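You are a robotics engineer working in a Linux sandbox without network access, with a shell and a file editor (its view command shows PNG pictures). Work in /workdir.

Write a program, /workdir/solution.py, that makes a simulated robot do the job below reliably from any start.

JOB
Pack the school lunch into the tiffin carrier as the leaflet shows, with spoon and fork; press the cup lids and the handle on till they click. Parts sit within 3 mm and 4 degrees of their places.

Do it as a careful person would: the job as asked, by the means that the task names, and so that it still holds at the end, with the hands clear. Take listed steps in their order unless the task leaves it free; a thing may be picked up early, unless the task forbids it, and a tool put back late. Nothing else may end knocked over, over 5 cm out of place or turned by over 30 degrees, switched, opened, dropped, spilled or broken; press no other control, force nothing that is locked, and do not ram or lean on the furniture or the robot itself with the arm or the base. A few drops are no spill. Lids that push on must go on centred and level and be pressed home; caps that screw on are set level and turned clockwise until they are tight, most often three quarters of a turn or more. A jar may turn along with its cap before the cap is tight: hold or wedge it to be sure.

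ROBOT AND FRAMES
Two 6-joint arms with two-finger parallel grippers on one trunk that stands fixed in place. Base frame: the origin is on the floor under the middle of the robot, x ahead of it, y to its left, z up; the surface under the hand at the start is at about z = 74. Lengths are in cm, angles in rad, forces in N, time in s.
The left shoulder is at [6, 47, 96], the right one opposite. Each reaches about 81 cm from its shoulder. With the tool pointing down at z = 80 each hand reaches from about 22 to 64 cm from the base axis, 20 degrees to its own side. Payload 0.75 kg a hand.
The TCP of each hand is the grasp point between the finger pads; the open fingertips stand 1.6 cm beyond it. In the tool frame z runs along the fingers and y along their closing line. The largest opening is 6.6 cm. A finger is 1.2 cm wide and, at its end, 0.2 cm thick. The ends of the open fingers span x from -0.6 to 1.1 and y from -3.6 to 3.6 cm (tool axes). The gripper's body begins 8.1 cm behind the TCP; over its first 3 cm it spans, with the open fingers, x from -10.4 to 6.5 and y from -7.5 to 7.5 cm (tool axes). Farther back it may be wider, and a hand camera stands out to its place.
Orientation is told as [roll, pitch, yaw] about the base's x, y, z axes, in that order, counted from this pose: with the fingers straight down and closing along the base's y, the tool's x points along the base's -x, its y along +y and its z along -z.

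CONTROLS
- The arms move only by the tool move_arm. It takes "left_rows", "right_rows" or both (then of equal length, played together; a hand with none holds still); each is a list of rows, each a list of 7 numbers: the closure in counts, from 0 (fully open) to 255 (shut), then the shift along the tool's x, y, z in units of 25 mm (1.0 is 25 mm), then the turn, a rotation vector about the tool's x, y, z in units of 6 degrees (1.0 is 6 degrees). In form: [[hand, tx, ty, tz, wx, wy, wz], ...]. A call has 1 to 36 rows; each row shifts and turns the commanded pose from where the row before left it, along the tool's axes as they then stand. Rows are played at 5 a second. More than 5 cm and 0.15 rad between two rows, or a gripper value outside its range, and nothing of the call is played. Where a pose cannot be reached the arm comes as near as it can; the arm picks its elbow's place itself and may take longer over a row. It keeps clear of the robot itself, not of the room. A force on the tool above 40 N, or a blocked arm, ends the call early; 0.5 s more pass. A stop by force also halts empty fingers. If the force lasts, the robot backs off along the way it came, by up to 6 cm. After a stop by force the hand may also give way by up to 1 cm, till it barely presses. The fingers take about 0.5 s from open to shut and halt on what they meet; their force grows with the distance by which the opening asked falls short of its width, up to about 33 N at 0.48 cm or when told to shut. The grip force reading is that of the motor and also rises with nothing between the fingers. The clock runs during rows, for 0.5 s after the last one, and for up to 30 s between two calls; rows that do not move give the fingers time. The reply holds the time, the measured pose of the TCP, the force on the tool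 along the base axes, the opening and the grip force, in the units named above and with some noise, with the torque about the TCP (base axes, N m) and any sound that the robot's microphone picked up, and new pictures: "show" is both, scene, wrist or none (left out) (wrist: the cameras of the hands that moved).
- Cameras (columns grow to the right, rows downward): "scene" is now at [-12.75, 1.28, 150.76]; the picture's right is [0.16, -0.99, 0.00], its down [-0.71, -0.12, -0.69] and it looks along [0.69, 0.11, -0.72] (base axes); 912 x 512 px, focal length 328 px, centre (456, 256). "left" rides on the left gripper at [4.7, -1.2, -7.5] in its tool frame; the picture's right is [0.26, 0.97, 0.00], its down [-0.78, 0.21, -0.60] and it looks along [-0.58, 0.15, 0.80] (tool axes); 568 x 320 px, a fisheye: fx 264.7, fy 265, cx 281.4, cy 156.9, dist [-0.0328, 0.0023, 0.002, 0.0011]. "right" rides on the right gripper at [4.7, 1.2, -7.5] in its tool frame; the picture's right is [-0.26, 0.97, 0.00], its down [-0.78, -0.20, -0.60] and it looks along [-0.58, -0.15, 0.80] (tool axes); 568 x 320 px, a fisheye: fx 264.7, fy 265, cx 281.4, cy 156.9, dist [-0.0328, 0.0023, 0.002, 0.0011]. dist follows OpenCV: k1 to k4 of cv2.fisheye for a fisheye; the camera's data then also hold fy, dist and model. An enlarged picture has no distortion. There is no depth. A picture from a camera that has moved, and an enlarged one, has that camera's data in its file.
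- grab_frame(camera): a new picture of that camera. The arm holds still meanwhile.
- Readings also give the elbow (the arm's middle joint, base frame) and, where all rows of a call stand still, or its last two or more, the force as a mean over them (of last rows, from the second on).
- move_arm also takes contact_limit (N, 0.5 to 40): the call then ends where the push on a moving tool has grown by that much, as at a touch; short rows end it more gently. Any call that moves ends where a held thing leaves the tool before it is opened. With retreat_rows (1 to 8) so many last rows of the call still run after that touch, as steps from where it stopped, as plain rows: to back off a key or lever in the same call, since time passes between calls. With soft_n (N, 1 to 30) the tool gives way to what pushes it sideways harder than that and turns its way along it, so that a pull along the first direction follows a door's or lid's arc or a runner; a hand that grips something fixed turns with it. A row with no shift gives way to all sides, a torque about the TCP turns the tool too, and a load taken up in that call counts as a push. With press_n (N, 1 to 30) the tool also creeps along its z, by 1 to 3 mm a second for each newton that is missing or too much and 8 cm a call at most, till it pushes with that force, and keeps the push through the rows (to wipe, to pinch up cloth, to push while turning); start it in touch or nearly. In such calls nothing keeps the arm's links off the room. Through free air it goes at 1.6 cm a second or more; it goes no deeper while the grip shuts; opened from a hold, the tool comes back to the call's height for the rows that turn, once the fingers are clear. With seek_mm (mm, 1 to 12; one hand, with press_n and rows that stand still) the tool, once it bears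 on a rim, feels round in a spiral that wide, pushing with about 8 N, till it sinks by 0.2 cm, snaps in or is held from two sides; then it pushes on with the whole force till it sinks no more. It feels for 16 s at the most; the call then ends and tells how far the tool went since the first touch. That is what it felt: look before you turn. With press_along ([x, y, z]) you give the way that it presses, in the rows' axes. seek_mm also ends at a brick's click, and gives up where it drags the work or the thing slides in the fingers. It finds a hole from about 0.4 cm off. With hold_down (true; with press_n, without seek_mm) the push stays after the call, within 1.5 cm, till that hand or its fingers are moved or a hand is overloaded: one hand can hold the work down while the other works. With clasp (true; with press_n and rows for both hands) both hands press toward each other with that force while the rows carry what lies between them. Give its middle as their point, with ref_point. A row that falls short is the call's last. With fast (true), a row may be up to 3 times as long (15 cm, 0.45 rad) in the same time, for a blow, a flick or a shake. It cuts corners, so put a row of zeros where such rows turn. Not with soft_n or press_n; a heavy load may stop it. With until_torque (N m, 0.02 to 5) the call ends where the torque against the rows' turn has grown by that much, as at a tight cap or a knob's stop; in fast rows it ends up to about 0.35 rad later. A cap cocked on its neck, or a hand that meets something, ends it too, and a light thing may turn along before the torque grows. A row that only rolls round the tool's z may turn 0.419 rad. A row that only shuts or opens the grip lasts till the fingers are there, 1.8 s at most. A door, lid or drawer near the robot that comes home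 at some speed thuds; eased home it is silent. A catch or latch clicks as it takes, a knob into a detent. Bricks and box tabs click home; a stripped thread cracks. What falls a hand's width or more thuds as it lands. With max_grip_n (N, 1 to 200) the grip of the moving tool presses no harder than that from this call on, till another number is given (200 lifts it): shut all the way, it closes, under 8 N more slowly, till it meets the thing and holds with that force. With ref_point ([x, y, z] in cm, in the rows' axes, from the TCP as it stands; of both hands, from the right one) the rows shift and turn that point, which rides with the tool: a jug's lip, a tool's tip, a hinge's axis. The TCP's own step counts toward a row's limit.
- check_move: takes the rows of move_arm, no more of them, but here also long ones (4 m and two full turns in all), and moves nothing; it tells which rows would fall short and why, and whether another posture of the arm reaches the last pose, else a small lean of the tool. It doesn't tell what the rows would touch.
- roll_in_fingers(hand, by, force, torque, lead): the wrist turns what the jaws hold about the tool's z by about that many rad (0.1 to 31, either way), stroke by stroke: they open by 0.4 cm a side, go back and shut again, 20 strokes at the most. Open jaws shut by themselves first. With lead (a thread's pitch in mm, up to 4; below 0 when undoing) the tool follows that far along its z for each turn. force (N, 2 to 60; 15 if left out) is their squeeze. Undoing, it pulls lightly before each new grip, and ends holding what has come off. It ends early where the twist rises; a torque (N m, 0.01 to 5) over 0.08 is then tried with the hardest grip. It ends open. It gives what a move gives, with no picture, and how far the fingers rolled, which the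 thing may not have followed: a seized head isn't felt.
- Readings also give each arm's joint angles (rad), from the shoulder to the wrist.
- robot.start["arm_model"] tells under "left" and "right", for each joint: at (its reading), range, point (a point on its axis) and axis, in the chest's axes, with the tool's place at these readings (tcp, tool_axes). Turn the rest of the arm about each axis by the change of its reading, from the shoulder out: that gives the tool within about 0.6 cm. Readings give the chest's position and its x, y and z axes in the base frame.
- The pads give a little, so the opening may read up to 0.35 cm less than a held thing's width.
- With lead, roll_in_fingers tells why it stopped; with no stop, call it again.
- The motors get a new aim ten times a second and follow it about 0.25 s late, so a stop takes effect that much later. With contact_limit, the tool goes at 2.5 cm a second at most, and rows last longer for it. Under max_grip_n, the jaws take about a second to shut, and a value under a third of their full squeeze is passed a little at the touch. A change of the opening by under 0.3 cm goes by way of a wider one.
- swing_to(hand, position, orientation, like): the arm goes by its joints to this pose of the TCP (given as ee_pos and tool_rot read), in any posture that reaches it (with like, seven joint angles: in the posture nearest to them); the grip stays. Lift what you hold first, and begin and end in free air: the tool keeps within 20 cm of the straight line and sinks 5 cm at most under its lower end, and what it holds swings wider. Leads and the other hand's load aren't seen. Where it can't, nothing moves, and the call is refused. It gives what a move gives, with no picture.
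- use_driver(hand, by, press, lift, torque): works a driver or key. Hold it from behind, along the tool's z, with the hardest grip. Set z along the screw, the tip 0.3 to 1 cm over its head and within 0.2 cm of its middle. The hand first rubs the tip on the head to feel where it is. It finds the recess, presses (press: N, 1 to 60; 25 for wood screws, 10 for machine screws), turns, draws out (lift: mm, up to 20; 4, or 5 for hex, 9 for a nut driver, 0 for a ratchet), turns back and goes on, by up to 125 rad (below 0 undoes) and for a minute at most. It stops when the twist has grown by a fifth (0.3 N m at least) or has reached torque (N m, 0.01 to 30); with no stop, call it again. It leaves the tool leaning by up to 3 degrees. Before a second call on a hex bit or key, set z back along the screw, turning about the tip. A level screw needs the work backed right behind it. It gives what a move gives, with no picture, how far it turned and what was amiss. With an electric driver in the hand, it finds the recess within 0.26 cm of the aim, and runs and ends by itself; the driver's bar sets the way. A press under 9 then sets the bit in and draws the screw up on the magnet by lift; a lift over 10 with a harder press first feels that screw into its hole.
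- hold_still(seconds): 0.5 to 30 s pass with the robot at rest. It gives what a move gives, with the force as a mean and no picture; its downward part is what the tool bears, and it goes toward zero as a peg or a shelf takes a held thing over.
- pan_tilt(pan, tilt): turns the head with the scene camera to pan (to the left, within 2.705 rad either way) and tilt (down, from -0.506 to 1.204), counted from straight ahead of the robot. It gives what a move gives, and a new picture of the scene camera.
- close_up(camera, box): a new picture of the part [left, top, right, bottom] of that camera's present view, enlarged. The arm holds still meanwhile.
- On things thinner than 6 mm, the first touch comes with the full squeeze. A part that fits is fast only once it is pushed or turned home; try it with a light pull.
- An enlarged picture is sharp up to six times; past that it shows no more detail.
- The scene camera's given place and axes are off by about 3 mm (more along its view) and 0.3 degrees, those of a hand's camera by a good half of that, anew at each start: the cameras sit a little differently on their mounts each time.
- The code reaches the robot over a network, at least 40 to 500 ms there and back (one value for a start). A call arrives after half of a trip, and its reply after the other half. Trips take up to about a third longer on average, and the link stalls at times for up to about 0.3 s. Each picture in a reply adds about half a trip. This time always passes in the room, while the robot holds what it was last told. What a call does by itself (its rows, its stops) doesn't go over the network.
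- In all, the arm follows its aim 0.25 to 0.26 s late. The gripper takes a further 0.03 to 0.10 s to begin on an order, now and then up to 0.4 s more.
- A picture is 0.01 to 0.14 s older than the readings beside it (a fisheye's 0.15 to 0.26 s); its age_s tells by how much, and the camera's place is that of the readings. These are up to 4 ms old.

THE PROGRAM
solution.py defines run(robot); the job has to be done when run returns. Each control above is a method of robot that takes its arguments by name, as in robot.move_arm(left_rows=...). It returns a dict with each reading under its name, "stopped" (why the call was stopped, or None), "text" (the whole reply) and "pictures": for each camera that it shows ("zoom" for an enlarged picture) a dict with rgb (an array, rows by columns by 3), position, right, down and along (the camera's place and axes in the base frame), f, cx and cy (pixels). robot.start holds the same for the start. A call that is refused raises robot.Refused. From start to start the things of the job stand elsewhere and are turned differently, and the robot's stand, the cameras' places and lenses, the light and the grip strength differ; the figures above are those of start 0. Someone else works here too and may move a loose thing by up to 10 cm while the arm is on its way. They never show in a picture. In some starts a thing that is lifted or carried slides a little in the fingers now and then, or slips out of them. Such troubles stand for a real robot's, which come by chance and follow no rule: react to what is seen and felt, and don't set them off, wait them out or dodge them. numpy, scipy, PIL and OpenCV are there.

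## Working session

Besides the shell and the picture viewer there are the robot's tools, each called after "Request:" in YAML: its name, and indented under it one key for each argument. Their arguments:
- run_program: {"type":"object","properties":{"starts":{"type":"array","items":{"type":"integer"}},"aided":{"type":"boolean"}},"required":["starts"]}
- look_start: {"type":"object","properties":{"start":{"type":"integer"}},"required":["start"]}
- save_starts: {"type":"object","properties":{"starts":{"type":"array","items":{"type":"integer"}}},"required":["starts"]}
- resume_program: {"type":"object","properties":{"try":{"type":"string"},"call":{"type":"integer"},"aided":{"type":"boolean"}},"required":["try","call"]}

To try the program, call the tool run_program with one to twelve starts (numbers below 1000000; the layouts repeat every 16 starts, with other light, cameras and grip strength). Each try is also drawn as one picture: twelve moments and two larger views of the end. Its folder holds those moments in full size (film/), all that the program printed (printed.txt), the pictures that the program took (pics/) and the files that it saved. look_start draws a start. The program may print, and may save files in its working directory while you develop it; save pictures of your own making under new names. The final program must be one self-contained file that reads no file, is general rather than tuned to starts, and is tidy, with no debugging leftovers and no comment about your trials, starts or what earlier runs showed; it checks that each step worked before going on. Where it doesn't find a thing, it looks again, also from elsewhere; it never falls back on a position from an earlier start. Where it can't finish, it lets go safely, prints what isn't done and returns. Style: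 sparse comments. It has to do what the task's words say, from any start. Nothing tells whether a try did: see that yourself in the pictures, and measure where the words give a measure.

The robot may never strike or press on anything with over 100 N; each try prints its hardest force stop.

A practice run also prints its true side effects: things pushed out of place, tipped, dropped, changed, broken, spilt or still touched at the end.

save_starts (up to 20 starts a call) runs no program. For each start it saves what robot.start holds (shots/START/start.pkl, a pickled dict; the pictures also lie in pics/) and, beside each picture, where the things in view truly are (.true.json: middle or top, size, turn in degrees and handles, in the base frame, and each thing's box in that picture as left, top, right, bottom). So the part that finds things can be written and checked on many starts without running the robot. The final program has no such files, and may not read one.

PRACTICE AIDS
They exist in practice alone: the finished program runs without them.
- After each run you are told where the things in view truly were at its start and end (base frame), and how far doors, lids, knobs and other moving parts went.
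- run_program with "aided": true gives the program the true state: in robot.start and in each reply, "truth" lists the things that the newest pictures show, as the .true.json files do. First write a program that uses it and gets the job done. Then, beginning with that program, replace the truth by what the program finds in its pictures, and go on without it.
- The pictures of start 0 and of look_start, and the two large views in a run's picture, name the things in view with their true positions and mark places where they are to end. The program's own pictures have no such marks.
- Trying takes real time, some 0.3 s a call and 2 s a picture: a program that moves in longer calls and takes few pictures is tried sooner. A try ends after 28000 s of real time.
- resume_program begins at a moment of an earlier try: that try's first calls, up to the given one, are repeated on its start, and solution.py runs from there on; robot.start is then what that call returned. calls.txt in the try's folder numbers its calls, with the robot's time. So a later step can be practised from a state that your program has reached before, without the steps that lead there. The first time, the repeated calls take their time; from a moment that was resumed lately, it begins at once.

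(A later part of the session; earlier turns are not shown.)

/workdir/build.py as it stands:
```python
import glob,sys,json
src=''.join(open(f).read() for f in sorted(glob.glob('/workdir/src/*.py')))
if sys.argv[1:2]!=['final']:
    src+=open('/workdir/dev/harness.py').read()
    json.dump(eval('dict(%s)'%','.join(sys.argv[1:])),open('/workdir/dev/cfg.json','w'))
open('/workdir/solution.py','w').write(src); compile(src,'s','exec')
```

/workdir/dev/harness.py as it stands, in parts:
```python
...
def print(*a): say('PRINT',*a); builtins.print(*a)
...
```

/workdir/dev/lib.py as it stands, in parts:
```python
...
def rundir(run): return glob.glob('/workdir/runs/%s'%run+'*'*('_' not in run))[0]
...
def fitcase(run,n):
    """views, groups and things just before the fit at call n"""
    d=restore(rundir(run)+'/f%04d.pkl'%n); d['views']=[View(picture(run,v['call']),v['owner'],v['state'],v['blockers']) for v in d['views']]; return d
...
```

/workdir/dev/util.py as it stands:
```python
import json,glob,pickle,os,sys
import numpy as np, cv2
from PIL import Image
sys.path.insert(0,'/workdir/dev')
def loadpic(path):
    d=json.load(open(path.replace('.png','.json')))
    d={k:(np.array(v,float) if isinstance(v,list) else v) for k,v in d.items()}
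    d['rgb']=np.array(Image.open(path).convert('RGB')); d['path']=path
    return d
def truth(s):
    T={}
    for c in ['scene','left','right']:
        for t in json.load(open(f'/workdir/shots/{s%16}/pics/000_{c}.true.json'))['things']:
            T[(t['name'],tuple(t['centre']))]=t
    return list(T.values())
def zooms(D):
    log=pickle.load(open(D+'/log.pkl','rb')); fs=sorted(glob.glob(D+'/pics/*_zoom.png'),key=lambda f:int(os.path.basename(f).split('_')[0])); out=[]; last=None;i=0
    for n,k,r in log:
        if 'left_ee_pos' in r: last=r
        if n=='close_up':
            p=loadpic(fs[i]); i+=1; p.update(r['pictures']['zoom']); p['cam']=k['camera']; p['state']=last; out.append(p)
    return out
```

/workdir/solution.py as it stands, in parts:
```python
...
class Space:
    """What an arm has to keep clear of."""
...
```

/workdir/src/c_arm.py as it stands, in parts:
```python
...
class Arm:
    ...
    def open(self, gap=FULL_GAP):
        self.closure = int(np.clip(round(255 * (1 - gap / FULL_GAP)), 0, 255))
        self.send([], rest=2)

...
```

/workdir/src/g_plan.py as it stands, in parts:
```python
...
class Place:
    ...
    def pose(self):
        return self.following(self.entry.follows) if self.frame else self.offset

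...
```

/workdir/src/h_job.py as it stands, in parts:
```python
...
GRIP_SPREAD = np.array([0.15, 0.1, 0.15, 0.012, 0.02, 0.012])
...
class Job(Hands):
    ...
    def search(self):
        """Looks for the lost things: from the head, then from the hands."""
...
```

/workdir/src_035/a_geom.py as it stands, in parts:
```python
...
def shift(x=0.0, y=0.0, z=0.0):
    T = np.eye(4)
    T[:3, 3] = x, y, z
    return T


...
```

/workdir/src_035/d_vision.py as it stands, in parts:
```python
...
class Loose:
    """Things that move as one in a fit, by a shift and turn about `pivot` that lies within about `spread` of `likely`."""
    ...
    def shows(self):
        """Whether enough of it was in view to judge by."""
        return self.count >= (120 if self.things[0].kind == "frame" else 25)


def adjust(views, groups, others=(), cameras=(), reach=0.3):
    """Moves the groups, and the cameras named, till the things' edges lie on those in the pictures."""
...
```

```bash
cd /workdir/dev; cat > t125.py <<'EOF'
# how well a slide of the cutlery is measured
from lib import *
import re
def run_sight(run,n,d,multi):
    c=fitcase(run,n); views,groups,things=c['views'],c['groups'],c['things']; load=groups[0].things[0]; about=[g.things[0] for g in groups[1:]]
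    gz=(inv(load.pose)@groups[0].pivot)[2,3]; load.pose=shift(z=d)@load.pose; sup=''
    def mk(doubt):
        s=GRIP_SPREAD*doubt; return Loose([load],np.r_[[s[0]]*3,[s[4]]*2,.002],load.pose@shift(z=gz))
    if multi:
        home=load.pose; res=[]
        for s in (0,.4,.8,1.2):
            load.pose=shift(z=-s)@home; h=mk(1); adjust(views,[h],things,reach=.3); res.append((h.support-multi*np.sum((h.errors/h.spread)**2)-.02*bool(s),s))
        load.pose=shift(z=-max(res)[1])@home; sup=' '.join('%.2f'%r[0] for r in res)
    doubtful=[]
    for doubt,reach in((1,.5),(4,.7),(8,1.4)):
        held=mk(doubt if load in doubtful else 1); gs=[Loose([t],[.12,.12,0,0,0,.018],riders=[r for r in g.homes if r is not t]) for t,g in zip(about,groups[1:])]
        adjust(views,[held,*gs],things,[views[0].owner],reach)
        doubtful=[g.things[0] for g in(held,*gs) if g.support<.5 and g.shows() or np.abs(g.errors/g.spread).max()>2.5]
        if not doubtful: break
    return (inv(about[0].pose)@load.pose)[:3,3],held.support,sup
for run in sys.argv[1:]:
    L=open(rundir(run)+'/log.txt').read().splitlines()
    for i,l in enumerate(L):
        m=re.search('PUT (spoon|fork)',l)
        if m:
            n=[int(x[:4]) for x in L[i:] if ' fit ' in x]; n=sorted(set(n))[:2]
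            for n in n:
                ref,s,_=run_sight(run,n,0,0); print(run,m.group(1),n,ref,'%.2f'%s)
                for d in (0,.55,1.1):
                    o=[]
                    for multi in (0,.005):
                        p,s,sup=run_sight(run,n,d,multi); o.append('%s %.2f %s'%(p-ref,s,sup))
                    print('    ',d,' || '.join(o),flush=True)
EOF
export OMP_NUM_THREADS=1 OPENBLAS_NUM_THREADS=1; (timeout 150 python3 t125.py 036_start117 036_start113 > o1.txt 2>&1 & timeout 150 python3 t125.py 036_start119 036_start121 > o2.txt 2>&1; wait); cat o1.txt o2.txt
```

```text
036_start117 spoon 513 [-10.     0.3   15.89] 0.58
     0 [0. 0. 0.] 0.58  || [0. 0. 0.] 0.58 0.57 0.51 0.51 0.51
     0.55 [ 0.   -0.03  0.29] 0.55  || [ 0.   -0.03  0.29] 0.55 0.56 0.54 0.50 0.52
     1.1 [ 0.03 -0.07  0.93] 0.53  || [-0.   -0.01  0.11] 0.57 0.49 0.53 0.55 0.54
036_start117 spoon 520 [-7.69  0.03 13.68] 0.65
     0 [0. 0. 0.] 0.65  || [0. 0. 0.] 0.65 0.65 0.58 0.58 0.62
     0.55 [0.01 0.   0.43] 0.64  || [0.01 0.   0.43] 0.64 0.62 0.62 0.59 0.58
     1.1 [0.02 0.02 0.96] 0.69  || [0.02 0.02 0.96] 0.69 0.66 0.64 0.62 0.62
036_start117 fork 557 [ 9.2   0.1  15.81] 0.78
     0 [0. 0. 0.] 0.78  || [-0.01  0.02 -0.4 ] 0.76 0.65 0.69 0.64 0.60
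     0.55 [0.23 0.08 0.55] 0.58  || [-0.01  0.02 -0.65] 0.74 0.63 0.63 0.63 0.65
     1.1 [0.32 0.11 1.1 ] 0.50  || [-0.01  0.02 -0.1 ] 0.77 0.50 0.58 0.55 0.65
036_start117 fork 567 [ 7.45 -0.01 13.9 ] 0.60
     0 [0. 0. 0.] 0.60  || [-0.04 -0.01 -1.2 ] 0.63 0.57 0.56 0.59 0.60
     0.55 [-0.04 -0.02  0.55] 0.58  || [-0.02 -0.01 -0.65] 0.63 0.54 0.53 0.59 0.60
     1.1 [-0.02 -0.05  1.09] 0.59  || [-0.01 -0.03  0.69] 0.59 0.49 0.58 0.56 0.54
036_start113 spoon 560 [-8.25 -2.79 15.7 ] 0.64
     0 [0. 0. 0.] 0.64  || [0. 0. 0.] 0.64 0.64 0.62 0.62 0.59
     0.55 [0.01 0.01 0.3 ] 0.62  || [-0.02 -0.01 -0.17] 0.64 0.62 0.62 0.63 0.61
     1.1 [-0.03 -0.   -0.16] 0.65  || [-0.   -0.   -0.05] 0.66 0.55 0.59 0.60 0.63
036_start113 spoon 567 [-7.53 -0.12 13.7 ] 0.63
     0 [0. 0. 0.] 0.63  || [0. 0. 0.] 0.63 0.63 0.60 0.61 0.55
     0.55 [0.01 0.02 0.31] 0.62  || [-0.03 -0.02 -0.44] 0.69 0.61 0.60 0.62 0.62
     1.1 [-0.01 -0.01 -0.16] 0.66  || [-0.   -0.01 -0.12] 0.66 0.51 0.56 0.60 0.60
036_start113 fork 602 [ 9.07  0.27 15.8 ] 0.96
     0 [0. 0. 0.] 0.96  || [0. 0. 0.] 0.96 0.90 0.89 0.84 0.77
     0.55 [ 0.   -0.03  0.55] 0.88  || [-0.   -0.   -0.25] 0.93 0.87 0.91 0.91 0.84
     1.1 [-0.01 -0.01  1.1 ] 0.83  || [ 0.   -0.01 -0.1 ] 0.93 0.82 0.89 0.88 0.90
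036_start113 fork 614 [ 7.44  0.04 13.91] 0.86
     0 [0. 0. 0.] 0.86  || [0. 0. 0.] 0.86 0.89 0.86 0.81 0.81
     0.55 [ 0.02 -0.01  0.55] 0.79  || [ 0.    0.01 -0.25] 0.86 0.83 0.83 0.86 0.83
     1.1 [-0.02  0.1   1.1 ] 0.69  || [-0.   -0.01 -0.1 ] 0.88 0.80 0.81 0.84 0.85
036_start119 spoon 578 [-9.69 -0.21 16.01] 0.71
     0 [0. 0. 0.] 0.71  || [0. 0. 0.] 0.71 0.68 0.60 0.53 0.64
     0.55 [0.01 0.02 0.24] 0.70  || [ 0.01 -0.02  0.03] 0.71 0.63 0.67 0.65 0.54
     1.1 [0.02 0.03 0.86] 0.62  || [ 0.03 -0.04  0.05] 0.69 0.60 0.60 0.66 0.65
036_start119 spoon 586 [-7.62  0.   13.97] 0.70
     0 [0. 0. 0.] 0.70  || [0. 0. 0.] 0.70 0.69 0.63 0.56 0.61
     0.55 [-0.01  0.04  0.34] 0.68  || [-0.    0.    0.03] 0.72 0.66 0.68 0.65 0.61
     1.1 [-0.    0.09  0.94] 0.60  || [-0.01  0.01 -0.02] 0.71 0.58 0.62 0.67 0.68
036_start119 fork 615 [ 8.16 -3.01 15.51] 0.84
     0 [0. 0. 0.] 0.84  || [0. 0. 0.] 0.84 0.85 0.81 0.80 0.75
     0.55 [ 0.   -0.01  0.55] 0.83  || [ 0.01 -0.06 -0.65] 0.86 0.78 0.81 0.81 0.82
     1.1 [ 0.01 -0.02  1.1 ] 0.82  || [ 0.  -0.   0.3] 0.82 0.81 0.79 0.84 0.83
036_start119 fork 621 [ 7.58  0.08 13.87] 0.80
     0 [0. 0. 0.] 0.80  || [0. 0. 0.] 0.80 0.80 0.76 0.74 0.73
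     0.55 [-0.    0.01  0.55] 0.83  || [ 0.   -0.    0.15] 0.83 0.79 0.79 0.78 0.74
     1.1 [-0.01  0.03  1.1 ] 0.82  || [-0.01  0.03  1.1 ] 0.82 0.80 0.75 0.77 0.79
036_start121 spoon 556 [-9.52 -0.32 15.38] 0.78
     0 [0. 0. 0.] 0.78  || [ 0.01 -0.04 -0.59] 0.73 0.48 0.51 0.64 0.54
     0.55 [-0.07  0.1   0.83] 0.65  || [-0.03  0.05 -0.51] 0.70 0.47 0.47 0.49 0.61
     1.1 [-0.11  0.16  1.38] 0.63  || [-0.04  0.03  0.4 ] 0.66 0.45 0.48 0.49 0.44
036_start121 spoon 561 [-7.63  0.1  13.76] 0.74
     0 [0. 0. 0.] 0.74  || [0. 0. 0.] 0.74 0.79 0.69 0.68 0.67
     0.55 [ 0.02 -0.03  0.36] 0.73  || [0.   0.01 0.12] 0.79 0.63 0.75 0.68 0.66
     1.1 [-0.02  0.09  1.15] 0.63  || [-0.    0.01 -0.08] 0.72 0.64 0.62 0.69 0.72
036_start121 fork 597 [ 9.12  0.14 15.68] 0.80
     0 [0. 0. 0.] 0.80  || [0. 0. 0.] 0.80 0.72 0.67 0.68 0.58
     0.55 [-0.    0.02  0.55] 0.84  || [ 0.   -0.    0.15] 0.82 0.73 0.75 0.68 0.67
     1.1 [ 0.   -0.01  1.1 ] 0.73  || [0.   0.01 0.3 ] 0.83 0.64 0.69 0.71 0.71
036_start121 fork 602 [ 7.49  0.09 14.  ] 0.83
     0 [0. 0. 0.] 0.83  || [0. 0. 0.] 0.83 0.85 0.83 0.83 0.82
     0.55 [ 0.   -0.01  0.55] 0.87  || [ 0.   -0.01  0.55] 0.87 0.89 0.88 0.86 0.80
     1.1 [ 0.01 -0.03  1.1 ] 0.80  || [ 0.  -0.   0.7] 0.86 0.84 0.87 0.86 0.86
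```

```bash
cd /workdir
python3 build.py final; python3 -m py_compile solution.py && python3 -m pyflakes solution.py 2>&1 | head; awk 'length>140' solution.py; diff final_035.py solution.py | grep '^[<>]' | wc -l; cp -r src src_037
```

```text
python3.13: No module named pyflakes
        for face, (y0, y1, z) in itertools.product((u - 0.15, u + 0.15), ((-0.9, -0.5, SHOULDER), (0.5, 0.9, SHOULDER), (-0.45, 0.45, 19.7))):
            return height + lean * min(thing.shape.radius, 5.8) < 0.35 + 0.1 * self.entry.guide and abs(askew) < 0.045 + 0.1 * (self.entry.guide > 1)
82
```

Request:
run_program:
  starts: [123,124,125,126,127,128,129]

```text
start 123: the program ran to its end; ended at 1053 s after 779 calls; force stops 0; side effects: none; picture: runs/037_start123/film.png
truly, at the start (base frame, cm): tiffin carrier frame middle [57.5, 23.2, 83.8], turned -92.0 degrees; noodle tin middle [62.2, 40.3, 76.8], turned 90.0 degrees; plain tin middle [61.4, 55.1, 76.8], turned 99.0 degrees; divided tin middle [62.7, 5.8, 76.8], turned 106.0 degrees; tiffin carrier lid middle [63.3, -11.4, 75.4], turned 94.0 degrees; boiled egg half middle [37.3, 16.8, 75.0], turned -161.0 degrees; boiled egg half middle [70.5, 21.0, 75.0], turned -76.0 degrees; sweet rice fritter middle [41.8, 44.2, 75.8], turned -158.0 degrees; sweet rice fritter middle [45.8, 36.0, 75.9], turned -96.0 degrees; sweet rice fritter middle [46.4, 61.5, 75.4], turned -128.0 degrees; sweet rice fritter middle [52.1, 37.7, 75.4], turned -31.0 degrees; stew cup middle [36.8, 28.7, 75.5], turned 113.0 degrees; sauce cup middle [39.9, -14.4, 75.5], turned 29.0 degrees; tiffin spoon middle [37.3, -6.7, 81.1], turned -95.0 degrees; tiffin fork middle [43.7, -7.3, 81.1], turned -95.0 degrees; carrier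 handle middle [44.2, 19.7, 76.4], turned 90.0 degrees
truly, at the end (base frame, cm): tiffin carrier frame middle [55.6, 24.3, 83.8], turned -92.0 degrees; noodle tin middle [55.7, 24.3, 77.2], turned 140.0 degrees; plain tin middle [55.6, 24.3, 82.2], turned 17.0 degrees; divided tin middle [55.6, 24.3, 87.2], turned 89.0 degrees; tiffin carrier lid middle [55.7, 24.3, 90.8], turned 141.0 degrees; tiffin spoon middle [55.9, 31.9, 89.0], turned -92.0 degrees; tiffin fork middle [55.3, 16.9, 89.0], turned -93.0 degrees; carrier handle middle [55.6, 24.3, 94.7], turned -93.0 degrees; teal cup lid middle [55.6, 21.5, 83.0], turned 129.0 degrees; fine-holed die middle [39.4, -33.9, 76.3], turned 90.0 degrees; threaded spindle middle [39.4, -50.0, 79.6], turned 90.0 degrees; wide-holed die middle [39.4, -42.1, 76.3], turned 90.0 degrees; star die middle [39.4, -25.7, 76.3], turned 90.0 degrees; wooden die board middle [39.4, -37.5, 75.8], turned -90.0 degrees; brass thumb nut middle [47.4, -31.5, 74.7], turned 90.0 degrees; rice dough roll middle [50.9, -22.0, 77.1], turned 90.0 degrees
Trying again: the right arm was stopped: stopped in row 8 (right hand): the held thing left the tool; the commanded pose is now the measured one.
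Trying again: something has been moved.
The lunch is packed.

start 124: the program ran to its end; ended at 770 s after 567 calls; force stops 0; side effects: none; picture: runs/037_start124/film.png
truly, at the start (base frame, cm): tiffin carrier frame middle [52.9, 22.5, 83.8], turned -90.0 degrees; noodle tin middle [59.0, 39.6, 76.8], turned 85.0 degrees; plain tin middle [58.0, 55.5, 76.8], turned 92.0 degrees; divided tin middle [57.9, 5.5, 76.8], turned 110.0 degrees; tiffin carrier lid middle [57.7, -10.9, 75.4], turned 91.0 degrees; boiled egg half middle [34.9, 40.9, 75.3], turned -105.0 degrees; boiled egg half middle [40.9, 38.4, 75.3], turned -90.0 degrees; sweet rice fritter middle [39.1, 59.9, 75.4], turned 160.0 degrees; sweet rice fritter middle [31.1, 22.7, 75.4], turned 43.0 degrees; sweet rice fritter middle [31.6, 29.4, 75.4], turned 177.0 degrees; sweet rice fritter middle [36.6, 51.0, 75.8], turned 154.0 degrees; stew cup middle [41.0, 9.2, 75.5], turned -133.0 degrees; sauce cup middle [40.0, -0.8, 75.5], turned 59.0 degrees; tiffin spoon middle [33.8, -11.4, 81.1], turned -69.0 degrees; tiffin fork middle [39.8, -9.1, 81.1], turned -69.0 degrees; carrier handle middle [40.8, 21.9, 76.4], turned -81.0 degrees
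truly, at the end (base frame, cm): tiffin carrier frame middle [52.9, 22.5, 83.8], turned -90.0 degrees; noodle tin middle [53.0, 22.4, 77.2], turned 16.0 degrees; plain tin middle [53.1, 22.4, 82.2], turned 12.0 degrees; divided tin middle [53.0, 22.5, 87.2], turned 90.0 degrees; tiffin carrier lid middle [53.0, 22.5, 90.8], turned 160.0 degrees; boiled egg half middle [50.5, 22.4, 78.1], turned 90.0 degrees; tiffin spoon middle [52.9, 30.1, 89.0], turned -90.0 degrees; tiffin fork middle [52.9, 15.1, 89.0], turned -90.0 degrees; carrier handle middle [52.9, 22.5, 94.7], turned -90.0 degrees; fine-holed die middle [34.4, -33.9, 76.3], turned 90.0 degrees; threaded spindle middle [34.4, -50.0, 79.6], turned 90.0 degrees; wide-holed die middle [34.4, -42.1, 76.3], turned 90.0 degrees; star die middle [34.4, -25.7, 76.3], turned 90.0 degrees; wooden die board middle [34.4, -37.5, 75.8], turned -90.0 degrees; brass thumb nut middle [42.4, -31.5, 74.7], turned 90.0 degrees; rice dough roll middle [45.9, -22.0, 77.1], turned 90.0 degrees
The lunch is packed.

start 125: the program ran to its end; ended at 1073 s after 665 calls; force stops 0; side effects: none; picture: runs/037_start125/film.png
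truly, at the start (base frame, cm): tiffin carrier frame middle [52.2, 22.0, 83.8], turned 1.0 degrees; noodle tin middle [58.4, 37.2, 76.8], turned 110.0 degrees; plain tin middle [55.4, 54.1, 76.8], turned 93.0 degrees; divided tin middle [59.7, 6.3, 76.8], turned 115.0 degrees; tiffin carrier lid middle [59.8, -10.8, 75.4], turned 84.0 degrees; boiled egg half middle [36.6, 60.5, 75.0], turned 47.0 degrees; boiled egg half middle [39.0, 45.4, 75.3], turned -180.0 degrees; sweet rice fritter middle [29.2, 59.6, 75.4], turned -48.0 degrees; sweet rice fritter middle [28.7, 45.8, 75.4], turned 88.0 degrees; sweet rice fritter middle [32.8, 52.0, 75.8], turned -94.0 degrees; sweet rice fritter middle [34.1, 38.0, 75.8], turned -138.0 degrees; stew cup middle [29.4, 23.9, 75.5], turned 93.0 degrees; sauce cup middle [46.2, 11.2, 75.5], turned 88.0 degrees; tiffin spoon middle [35.7, -5.2, 81.1], turned -107.0 degrees; tiffin fork middle [41.8, -7.2, 81.1], turned -107.0 degrees; carrier handle middle [36.5, 24.2, 76.4], turned -81.0 degrees
truly, at the end (base frame, cm): tiffin carrier frame middle [52.2, 21.9, 83.8], turned 1.0 degrees; noodle tin middle [52.3, 21.9, 77.2], turned 101.0 degrees; plain tin middle [52.4, 22.0, 82.2], turned 59.0 degrees; divided tin middle [52.4, 22.0, 87.2], turned -179.0 degrees; tiffin carrier lid middle [52.3, 22.0, 90.8], turned 132.0 degrees; sweet rice fritter middle [54.5, 24.3, 86.6], turned -52.0 degrees; tiffin spoon middle [44.5, 22.0, 89.0], turned -179.0 degrees; tiffin fork middle [60.0, 22.0, 89.0], turned -177.0 degrees; carrier handle middle [52.2, 21.9, 94.7], turned 1.0 degrees; fine-holed die middle [34.4, -33.9, 76.3], turned 90.0 degrees; threaded spindle middle [34.4, -50.0, 79.6], turned 90.0 degrees; wide-holed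 die middle [34.4, -42.1, 76.3], turned 90.0 degrees; star die middle [34.4, -25.7, 76.3], turned 90.0 degrees; wooden die board middle [34.4, -37.5, 75.8], turned -90.0 degrees; brass thumb nut middle [42.4, -31.5, 74.7], turned 90.0 degrees; rice dough roll middle [45.9, -22.0, 77.1], turned 90.0 degrees
Trying again: the left arm was stopped: stopped in row 7 (left hand): the held thing left the tool; the commanded pose is now the measured one.
Trying again: the right arm was stopped: stopped in row 20 (right hand): the held thing left the tool; the commanded pose is now the measured one.
Trying again: the spoon is not where it was.
Trying again: the spoon is not where it was.
The lunch is packed.

start 126: the program ran to its end; ended at 1067 s after 632 calls; force stops 0; side effects: none; picture: runs/037_start126/film.png
truly, at the start (base frame, cm): tiffin carrier frame middle [52.9, 22.5, 83.8], turned -90.0 degrees; noodle tin middle [57.5, 39.4, 76.8], turned 92.0 degrees; plain tin middle [58.8, 54.9, 76.8], turned -64.0 degrees; divided tin middle [51.0, 6.7, 76.8], turned 92.0 degrees; tiffin carrier lid middle [52.3, -7.9, 75.4], turned 81.0 degrees; boiled egg half middle [35.8, 59.7, 75.0], turned -9.0 degrees; boiled egg half middle [34.1, 45.0, 75.3], turned -73.0 degrees; sweet rice fritter middle [41.4, 53.4, 75.8], turned 37.0 degrees; sweet rice fritter middle [28.7, 38.5, 75.4], turned -94.0 degrees; sweet rice fritter middle [39.0, 28.8, 75.4], turned 31.0 degrees; sweet rice fritter middle [45.4, 60.2, 75.4], turned -146.0 degrees; stew cup middle [39.2, 19.9, 75.5], turned 3.0 degrees; sauce cup middle [39.3, 8.9, 75.5], turned 35.0 degrees; tiffin spoon middle [33.2, -6.9, 81.1], turned -94.0 degrees; tiffin fork middle [39.6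, -7.3, 81.1], turned -94.0 degrees; carrier handle middle [32.0, 25.1, 76.4], turned 78.0 degrees
truly, at the end (base frame, cm): tiffin carrier frame middle [53.7, 25.8, 83.8], turned -89.0 degrees; noodle tin middle [53.7, 25.9, 77.2], turned -16.0 degrees; plain tin middle [53.7, 25.8, 82.2], turned -136.0 degrees; divided tin middle [53.7, 25.7, 87.2], turned 92.0 degrees; tiffin carrier lid middle [53.8, 25.8, 90.8], turned 162.0 degrees; sweet rice fritter middle [51.6, 23.5, 86.6], turned 89.0 degrees; sweet rice fritter middle [51.4, 27.8, 86.6], turned -134.0 degrees; tiffin spoon middle [53.6, 33.1, 89.0], turned 91.0 degrees; tiffin fork middle [53.6, 18.1, 89.0], turned -90.0 degrees; carrier handle middle [53.7, 25.8, 94.7], turned 91.0 degrees; fine-holed die middle [34.4, -33.9, 76.3], turned 90.0 degrees; threaded spindle middle [34.4, -50.0, 79.6], turned 90.0 degrees; wide-holed die middle [34.4, -42.1, 76.3], turned 90.0 degrees; star die middle [34.4, -25.7, 76.3], turned 90.0 degrees; wooden die board middle [34.4, -37.5, 75.8], turned -90.0 degrees; brass thumb nut middle [42.4, -31.5, 74.7], turned 90.0 degrees
Trying again: the left arm was stopped: stopped in row 8 (left hand): the held thing left the tool; the commanded pose is now the measured one.
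Trying again: the stew cup is not between the fingers.
Trying again: something has been moved.
Trying again: the stew cup is not between the fingers.
Trying again: something has been moved.
Trying again: the stew cup is not where it was.
The lunch is packed.

start 127: the program ran to its end; ended at 940 s after 620 calls; force stops 0; side effects: none; picture: runs/037_start127/film.png
truly, at the start (base frame, cm): tiffin carrier frame middle [52.9, 22.5, 83.8], turned -90.0 degrees; noodle tin middle [56.3, 40.3, 76.8], turned 88.0 degrees; plain tin middle [56.1, 55.7, 76.8], turned 98.0 degrees; divided tin middle [57.9, 5.5, 76.8], turned 110.0 degrees; tiffin carrier lid middle [55.8, -9.5, 75.4], turned 94.0 degrees; boiled egg half middle [31.2, 25.0, 75.0], turned 145.0 degrees; boiled egg half middle [41.1, 39.8, 75.3], turned -87.0 degrees; sweet rice fritter middle [29.2, 42.6, 75.6], turned -39.0 degrees; sweet rice fritter middle [39.4, 52.8, 75.8], turned 100.0 degrees; sweet rice fritter middle [34.5, 61.8, 75.4], turned -10.0 degrees; sweet rice fritter middle [35.7, 44.8, 75.8], turned -87.0 degrees; stew cup middle [45.2, 10.0, 75.5], turned 69.0 degrees; sauce cup middle [31.0, -17.7, 75.5], turned -171.0 degrees; tiffin spoon middle [35.4, -6.9, 81.1], turned -68.0 degrees; tiffin fork middle [41.3, -4.6, 81.1], turned -68.0 degrees; carrier handle middle [40.2, 25.0, 76.4], turned -73.0 degrees
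truly, at the end (base frame, cm): tiffin carrier frame middle [52.9, 22.5, 83.8], turned -90.0 degrees; noodle tin middle [52.9, 22.4, 77.2], turned -33.0 degrees; plain tin middle [52.9, 22.4, 82.2], turned 5.0 degrees; divided tin middle [52.9, 22.5, 87.2], turned 92.0 degrees; tiffin carrier lid middle [53.0, 22.5, 90.8], turned 145.0 degrees; sweet rice fritter middle [50.8, 20.3, 86.6], turned 17.0 degrees; tiffin spoon middle [52.8, 30.0, 89.0], turned -90.0 degrees; tiffin fork middle [52.9, 15.1, 89.0], turned -90.0 degrees; carrier handle middle [52.9, 22.5, 94.7], turned 90.0 degrees; teal cup lid middle [53.0, 19.6, 83.0], turned 127.0 degrees; fine-holed die middle [34.4, -33.9, 76.3], turned 90.0 degrees; threaded spindle middle [34.4, -50.0, 79.6], turned 90.0 degrees; wide-holed die middle [34.4, -42.1, 76.3], turned 90.0 degrees; star die middle [34.4, -25.7, 76.3], turned 90.0 degrees; wooden die board middle [34.4, -37.5, 75.8], turned -90.0 degrees; brass thumb nut middle [42.4, -31.5, 74.7], turned 90.0 degrees
Trying again: something has been moved.
Trying again: something has been moved.
Trying again: the left arm was stopped: stopped in row 10 (left hand): the held thing left the tool; the commanded pose is now the measured one.
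The lunch is packed.

start 128: the program ran to its end; ended at 892 s after 650 calls; force stops 0; side effects: none; picture: runs/037_start128/film.png
truly, at the start (base frame, cm): tiffin carrier frame middle [52.9, 22.5, 83.8], turned -90.0 degrees; noodle tin middle [58.3, 38.6, 76.8], turned 89.0 degrees; plain tin middle [59.6, 55.2, 76.8], turned 147.0 degrees; divided tin middle [57.4, 5.4, 76.8], turned 107.0 degrees; tiffin carrier lid middle [52.3, -9.4, 75.4], turned 86.0 degrees; boiled egg half middle [42.3, 47.2, 75.3], turned -154.0 degrees; boiled egg half middle [42.4, 39.2, 75.3], turned 56.0 degrees; sweet rice fritter middle [40.0, 62.6, 75.4], turned 105.0 degrees; sweet rice fritter middle [41.2, 20.4, 75.4], turned 0.0 degrees; sweet rice fritter middle [46.5, 58.2, 75.4], turned -89.0 degrees; sweet rice fritter middle [30.4, 59.8, 75.4], turned -15.0 degrees; stew cup middle [42.8, 11.4, 75.5], turned 167.0 degrees; sauce cup middle [45.2, 4.6, 75.5], turned 92.0 degrees; tiffin spoon middle [31.1, -9.3, 81.1], turned -105.0 degrees; tiffin fork middle [37.3, -11.0, 81.1], turned -105.0 degrees; carrier handle middle [33.8, 23.4, 76.4], turned -90.0 degrees
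truly, at the end (base frame, cm): tiffin carrier frame middle [52.9, 22.5, 83.8], turned -90.0 degrees; noodle tin middle [53.0, 22.5, 77.2], turned 167.0 degrees; plain tin middle [53.0, 22.5, 82.2], turned 67.0 degrees; divided tin middle [53.0, 22.5, 87.2], turned 91.0 degrees; tiffin carrier lid middle [53.0, 22.5, 90.8], turned 137.0 degrees; tiffin spoon middle [52.8, 30.2, 89.0], turned -90.0 degrees; tiffin fork middle [52.7, 14.9, 89.0], turned -90.0 degrees; carrier handle middle [52.9, 22.5, 94.7], turned 90.0 degrees; teal cup lid middle [52.8, 19.7, 83.0], turned 139.0 degrees; fine-holed die middle [34.4, -33.9, 76.3], turned 90.0 degrees; threaded spindle middle [34.4, -50.0, 79.6], turned 90.0 degrees; wide-holed die middle [34.4, -42.1, 76.3], turned 90.0 degrees; star die middle [34.4, -25.7, 76.3], turned 90.0 degrees; wooden die board middle [34.4, -37.5, 75.8], turned -90.0 degrees; brass thumb nut middle [42.4, -31.5, 74.7], turned 90.0 degrees; rice dough roll middle [45.9, -22.0, 77.1], turned 90.0 degrees
Trying again: something has been moved.
Trying again: the left arm was stopped: stopped in row 11 (left hand): the held thing left the tool; the commanded pose is now the measured one.
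The lunch is packed.

start 129: the program ran to its end; ended at 861 s after 633 calls; force stops 0; side effects: none; picture: runs/037_start129/film.png
truly, at the start (base frame, cm): tiffin carrier frame middle [52.9, 22.5, 83.8], turned -90.0 degrees; noodle tin middle [57.8, 38.8, 76.8], turned 85.0 degrees; plain tin middle [58.9, 55.3, 76.8], turned 63.0 degrees; divided tin middle [57.9, 5.5, 76.8], turned 110.0 degrees; tiffin carrier lid middle [58.0, -11.4, 75.4], turned 94.0 degrees; boiled egg half middle [32.4, 29.3, 75.0], turned -40.0 degrees; boiled egg half middle [41.7, 30.6, 75.0], turned 130.0 degrees; sweet rice fritter middle [35.6, 60.1, 75.4], turned -78.0 degrees; sweet rice fritter middle [29.1, 46.6, 75.4], turned 128.0 degrees; sweet rice fritter middle [45.5, 59.2, 75.4], turned -29.0 degrees; sweet rice fritter middle [42.7, 23.8, 75.4], turned -112.0 degrees; stew cup middle [37.7, 4.9, 75.5], turned 55.0 degrees; sauce cup middle [40.6, 16.8, 75.5], turned 106.0 degrees; tiffin spoon middle [31.7, -7.3, 81.1], turned -99.0 degrees; tiffin fork middle [38.0, -8.4, 81.1], turned -99.0 degrees; carrier handle middle [62.5, 22.2, 76.4], turned 81.0 degrees
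truly, at the end (base frame, cm): tiffin carrier frame middle [52.9, 22.5, 83.8], turned -90.0 degrees; noodle tin middle [53.0, 22.4, 77.2], turned 89.0 degrees; plain tin middle [52.9, 22.4, 82.2], turned -18.0 degrees; divided tin middle [52.9, 22.4, 87.2], turned 90.0 degrees; tiffin carrier lid middle [52.9, 22.5, 90.8], turned 125.0 degrees; tiffin spoon middle [52.9, 30.1, 89.0], turned 90.0 degrees; tiffin fork middle [52.7, 14.9, 89.0], turned -91.0 degrees; carrier handle middle [52.9, 22.5, 94.7], turned 90.0 degrees; teal cup lid middle [53.0, 19.6, 83.0], turned 125.0 degrees; fine-holed die middle [34.4, -33.9, 76.3], turned 90.0 degrees; threaded spindle middle [34.4, -50.0, 79.6], turned 90.0 degrees; wide-holed die middle [34.4, -42.1, 76.3], turned 90.0 degrees; star die middle [34.4, -25.7, 76.3], turned 90.0 degrees; wooden die board middle [34.4, -37.5, 75.8], turned -90.0 degrees; brass thumb nut middle [42.4, -31.5, 74.7], turned 90.0 degrees; rice dough roll middle [45.9, -22.0, 77.1], turned 90.0 degrees
Trying again: something has been moved.
The lunch is packed.
```

```bash
cd /workdir; ls; md5sum solution.py; wc solution.py; ls runs | tail -10; diff -r src src_037 && echo same
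```

```text
__pycache__
build.py
dev
final_035.py
mont.py
pics
runs
shots
solution.py
src
src_025
src_027
src_028
src_030
src_033
src_035
src_037
start0
cf1ab16d38c93471655c8a820c46b5b0  solution.py
  2333  14350 116408 solution.py
036_start120
036_start121
036_start122
037_start123
037_start124
037_start125
037_start126
037_start127
037_start128
037_start129
same
```

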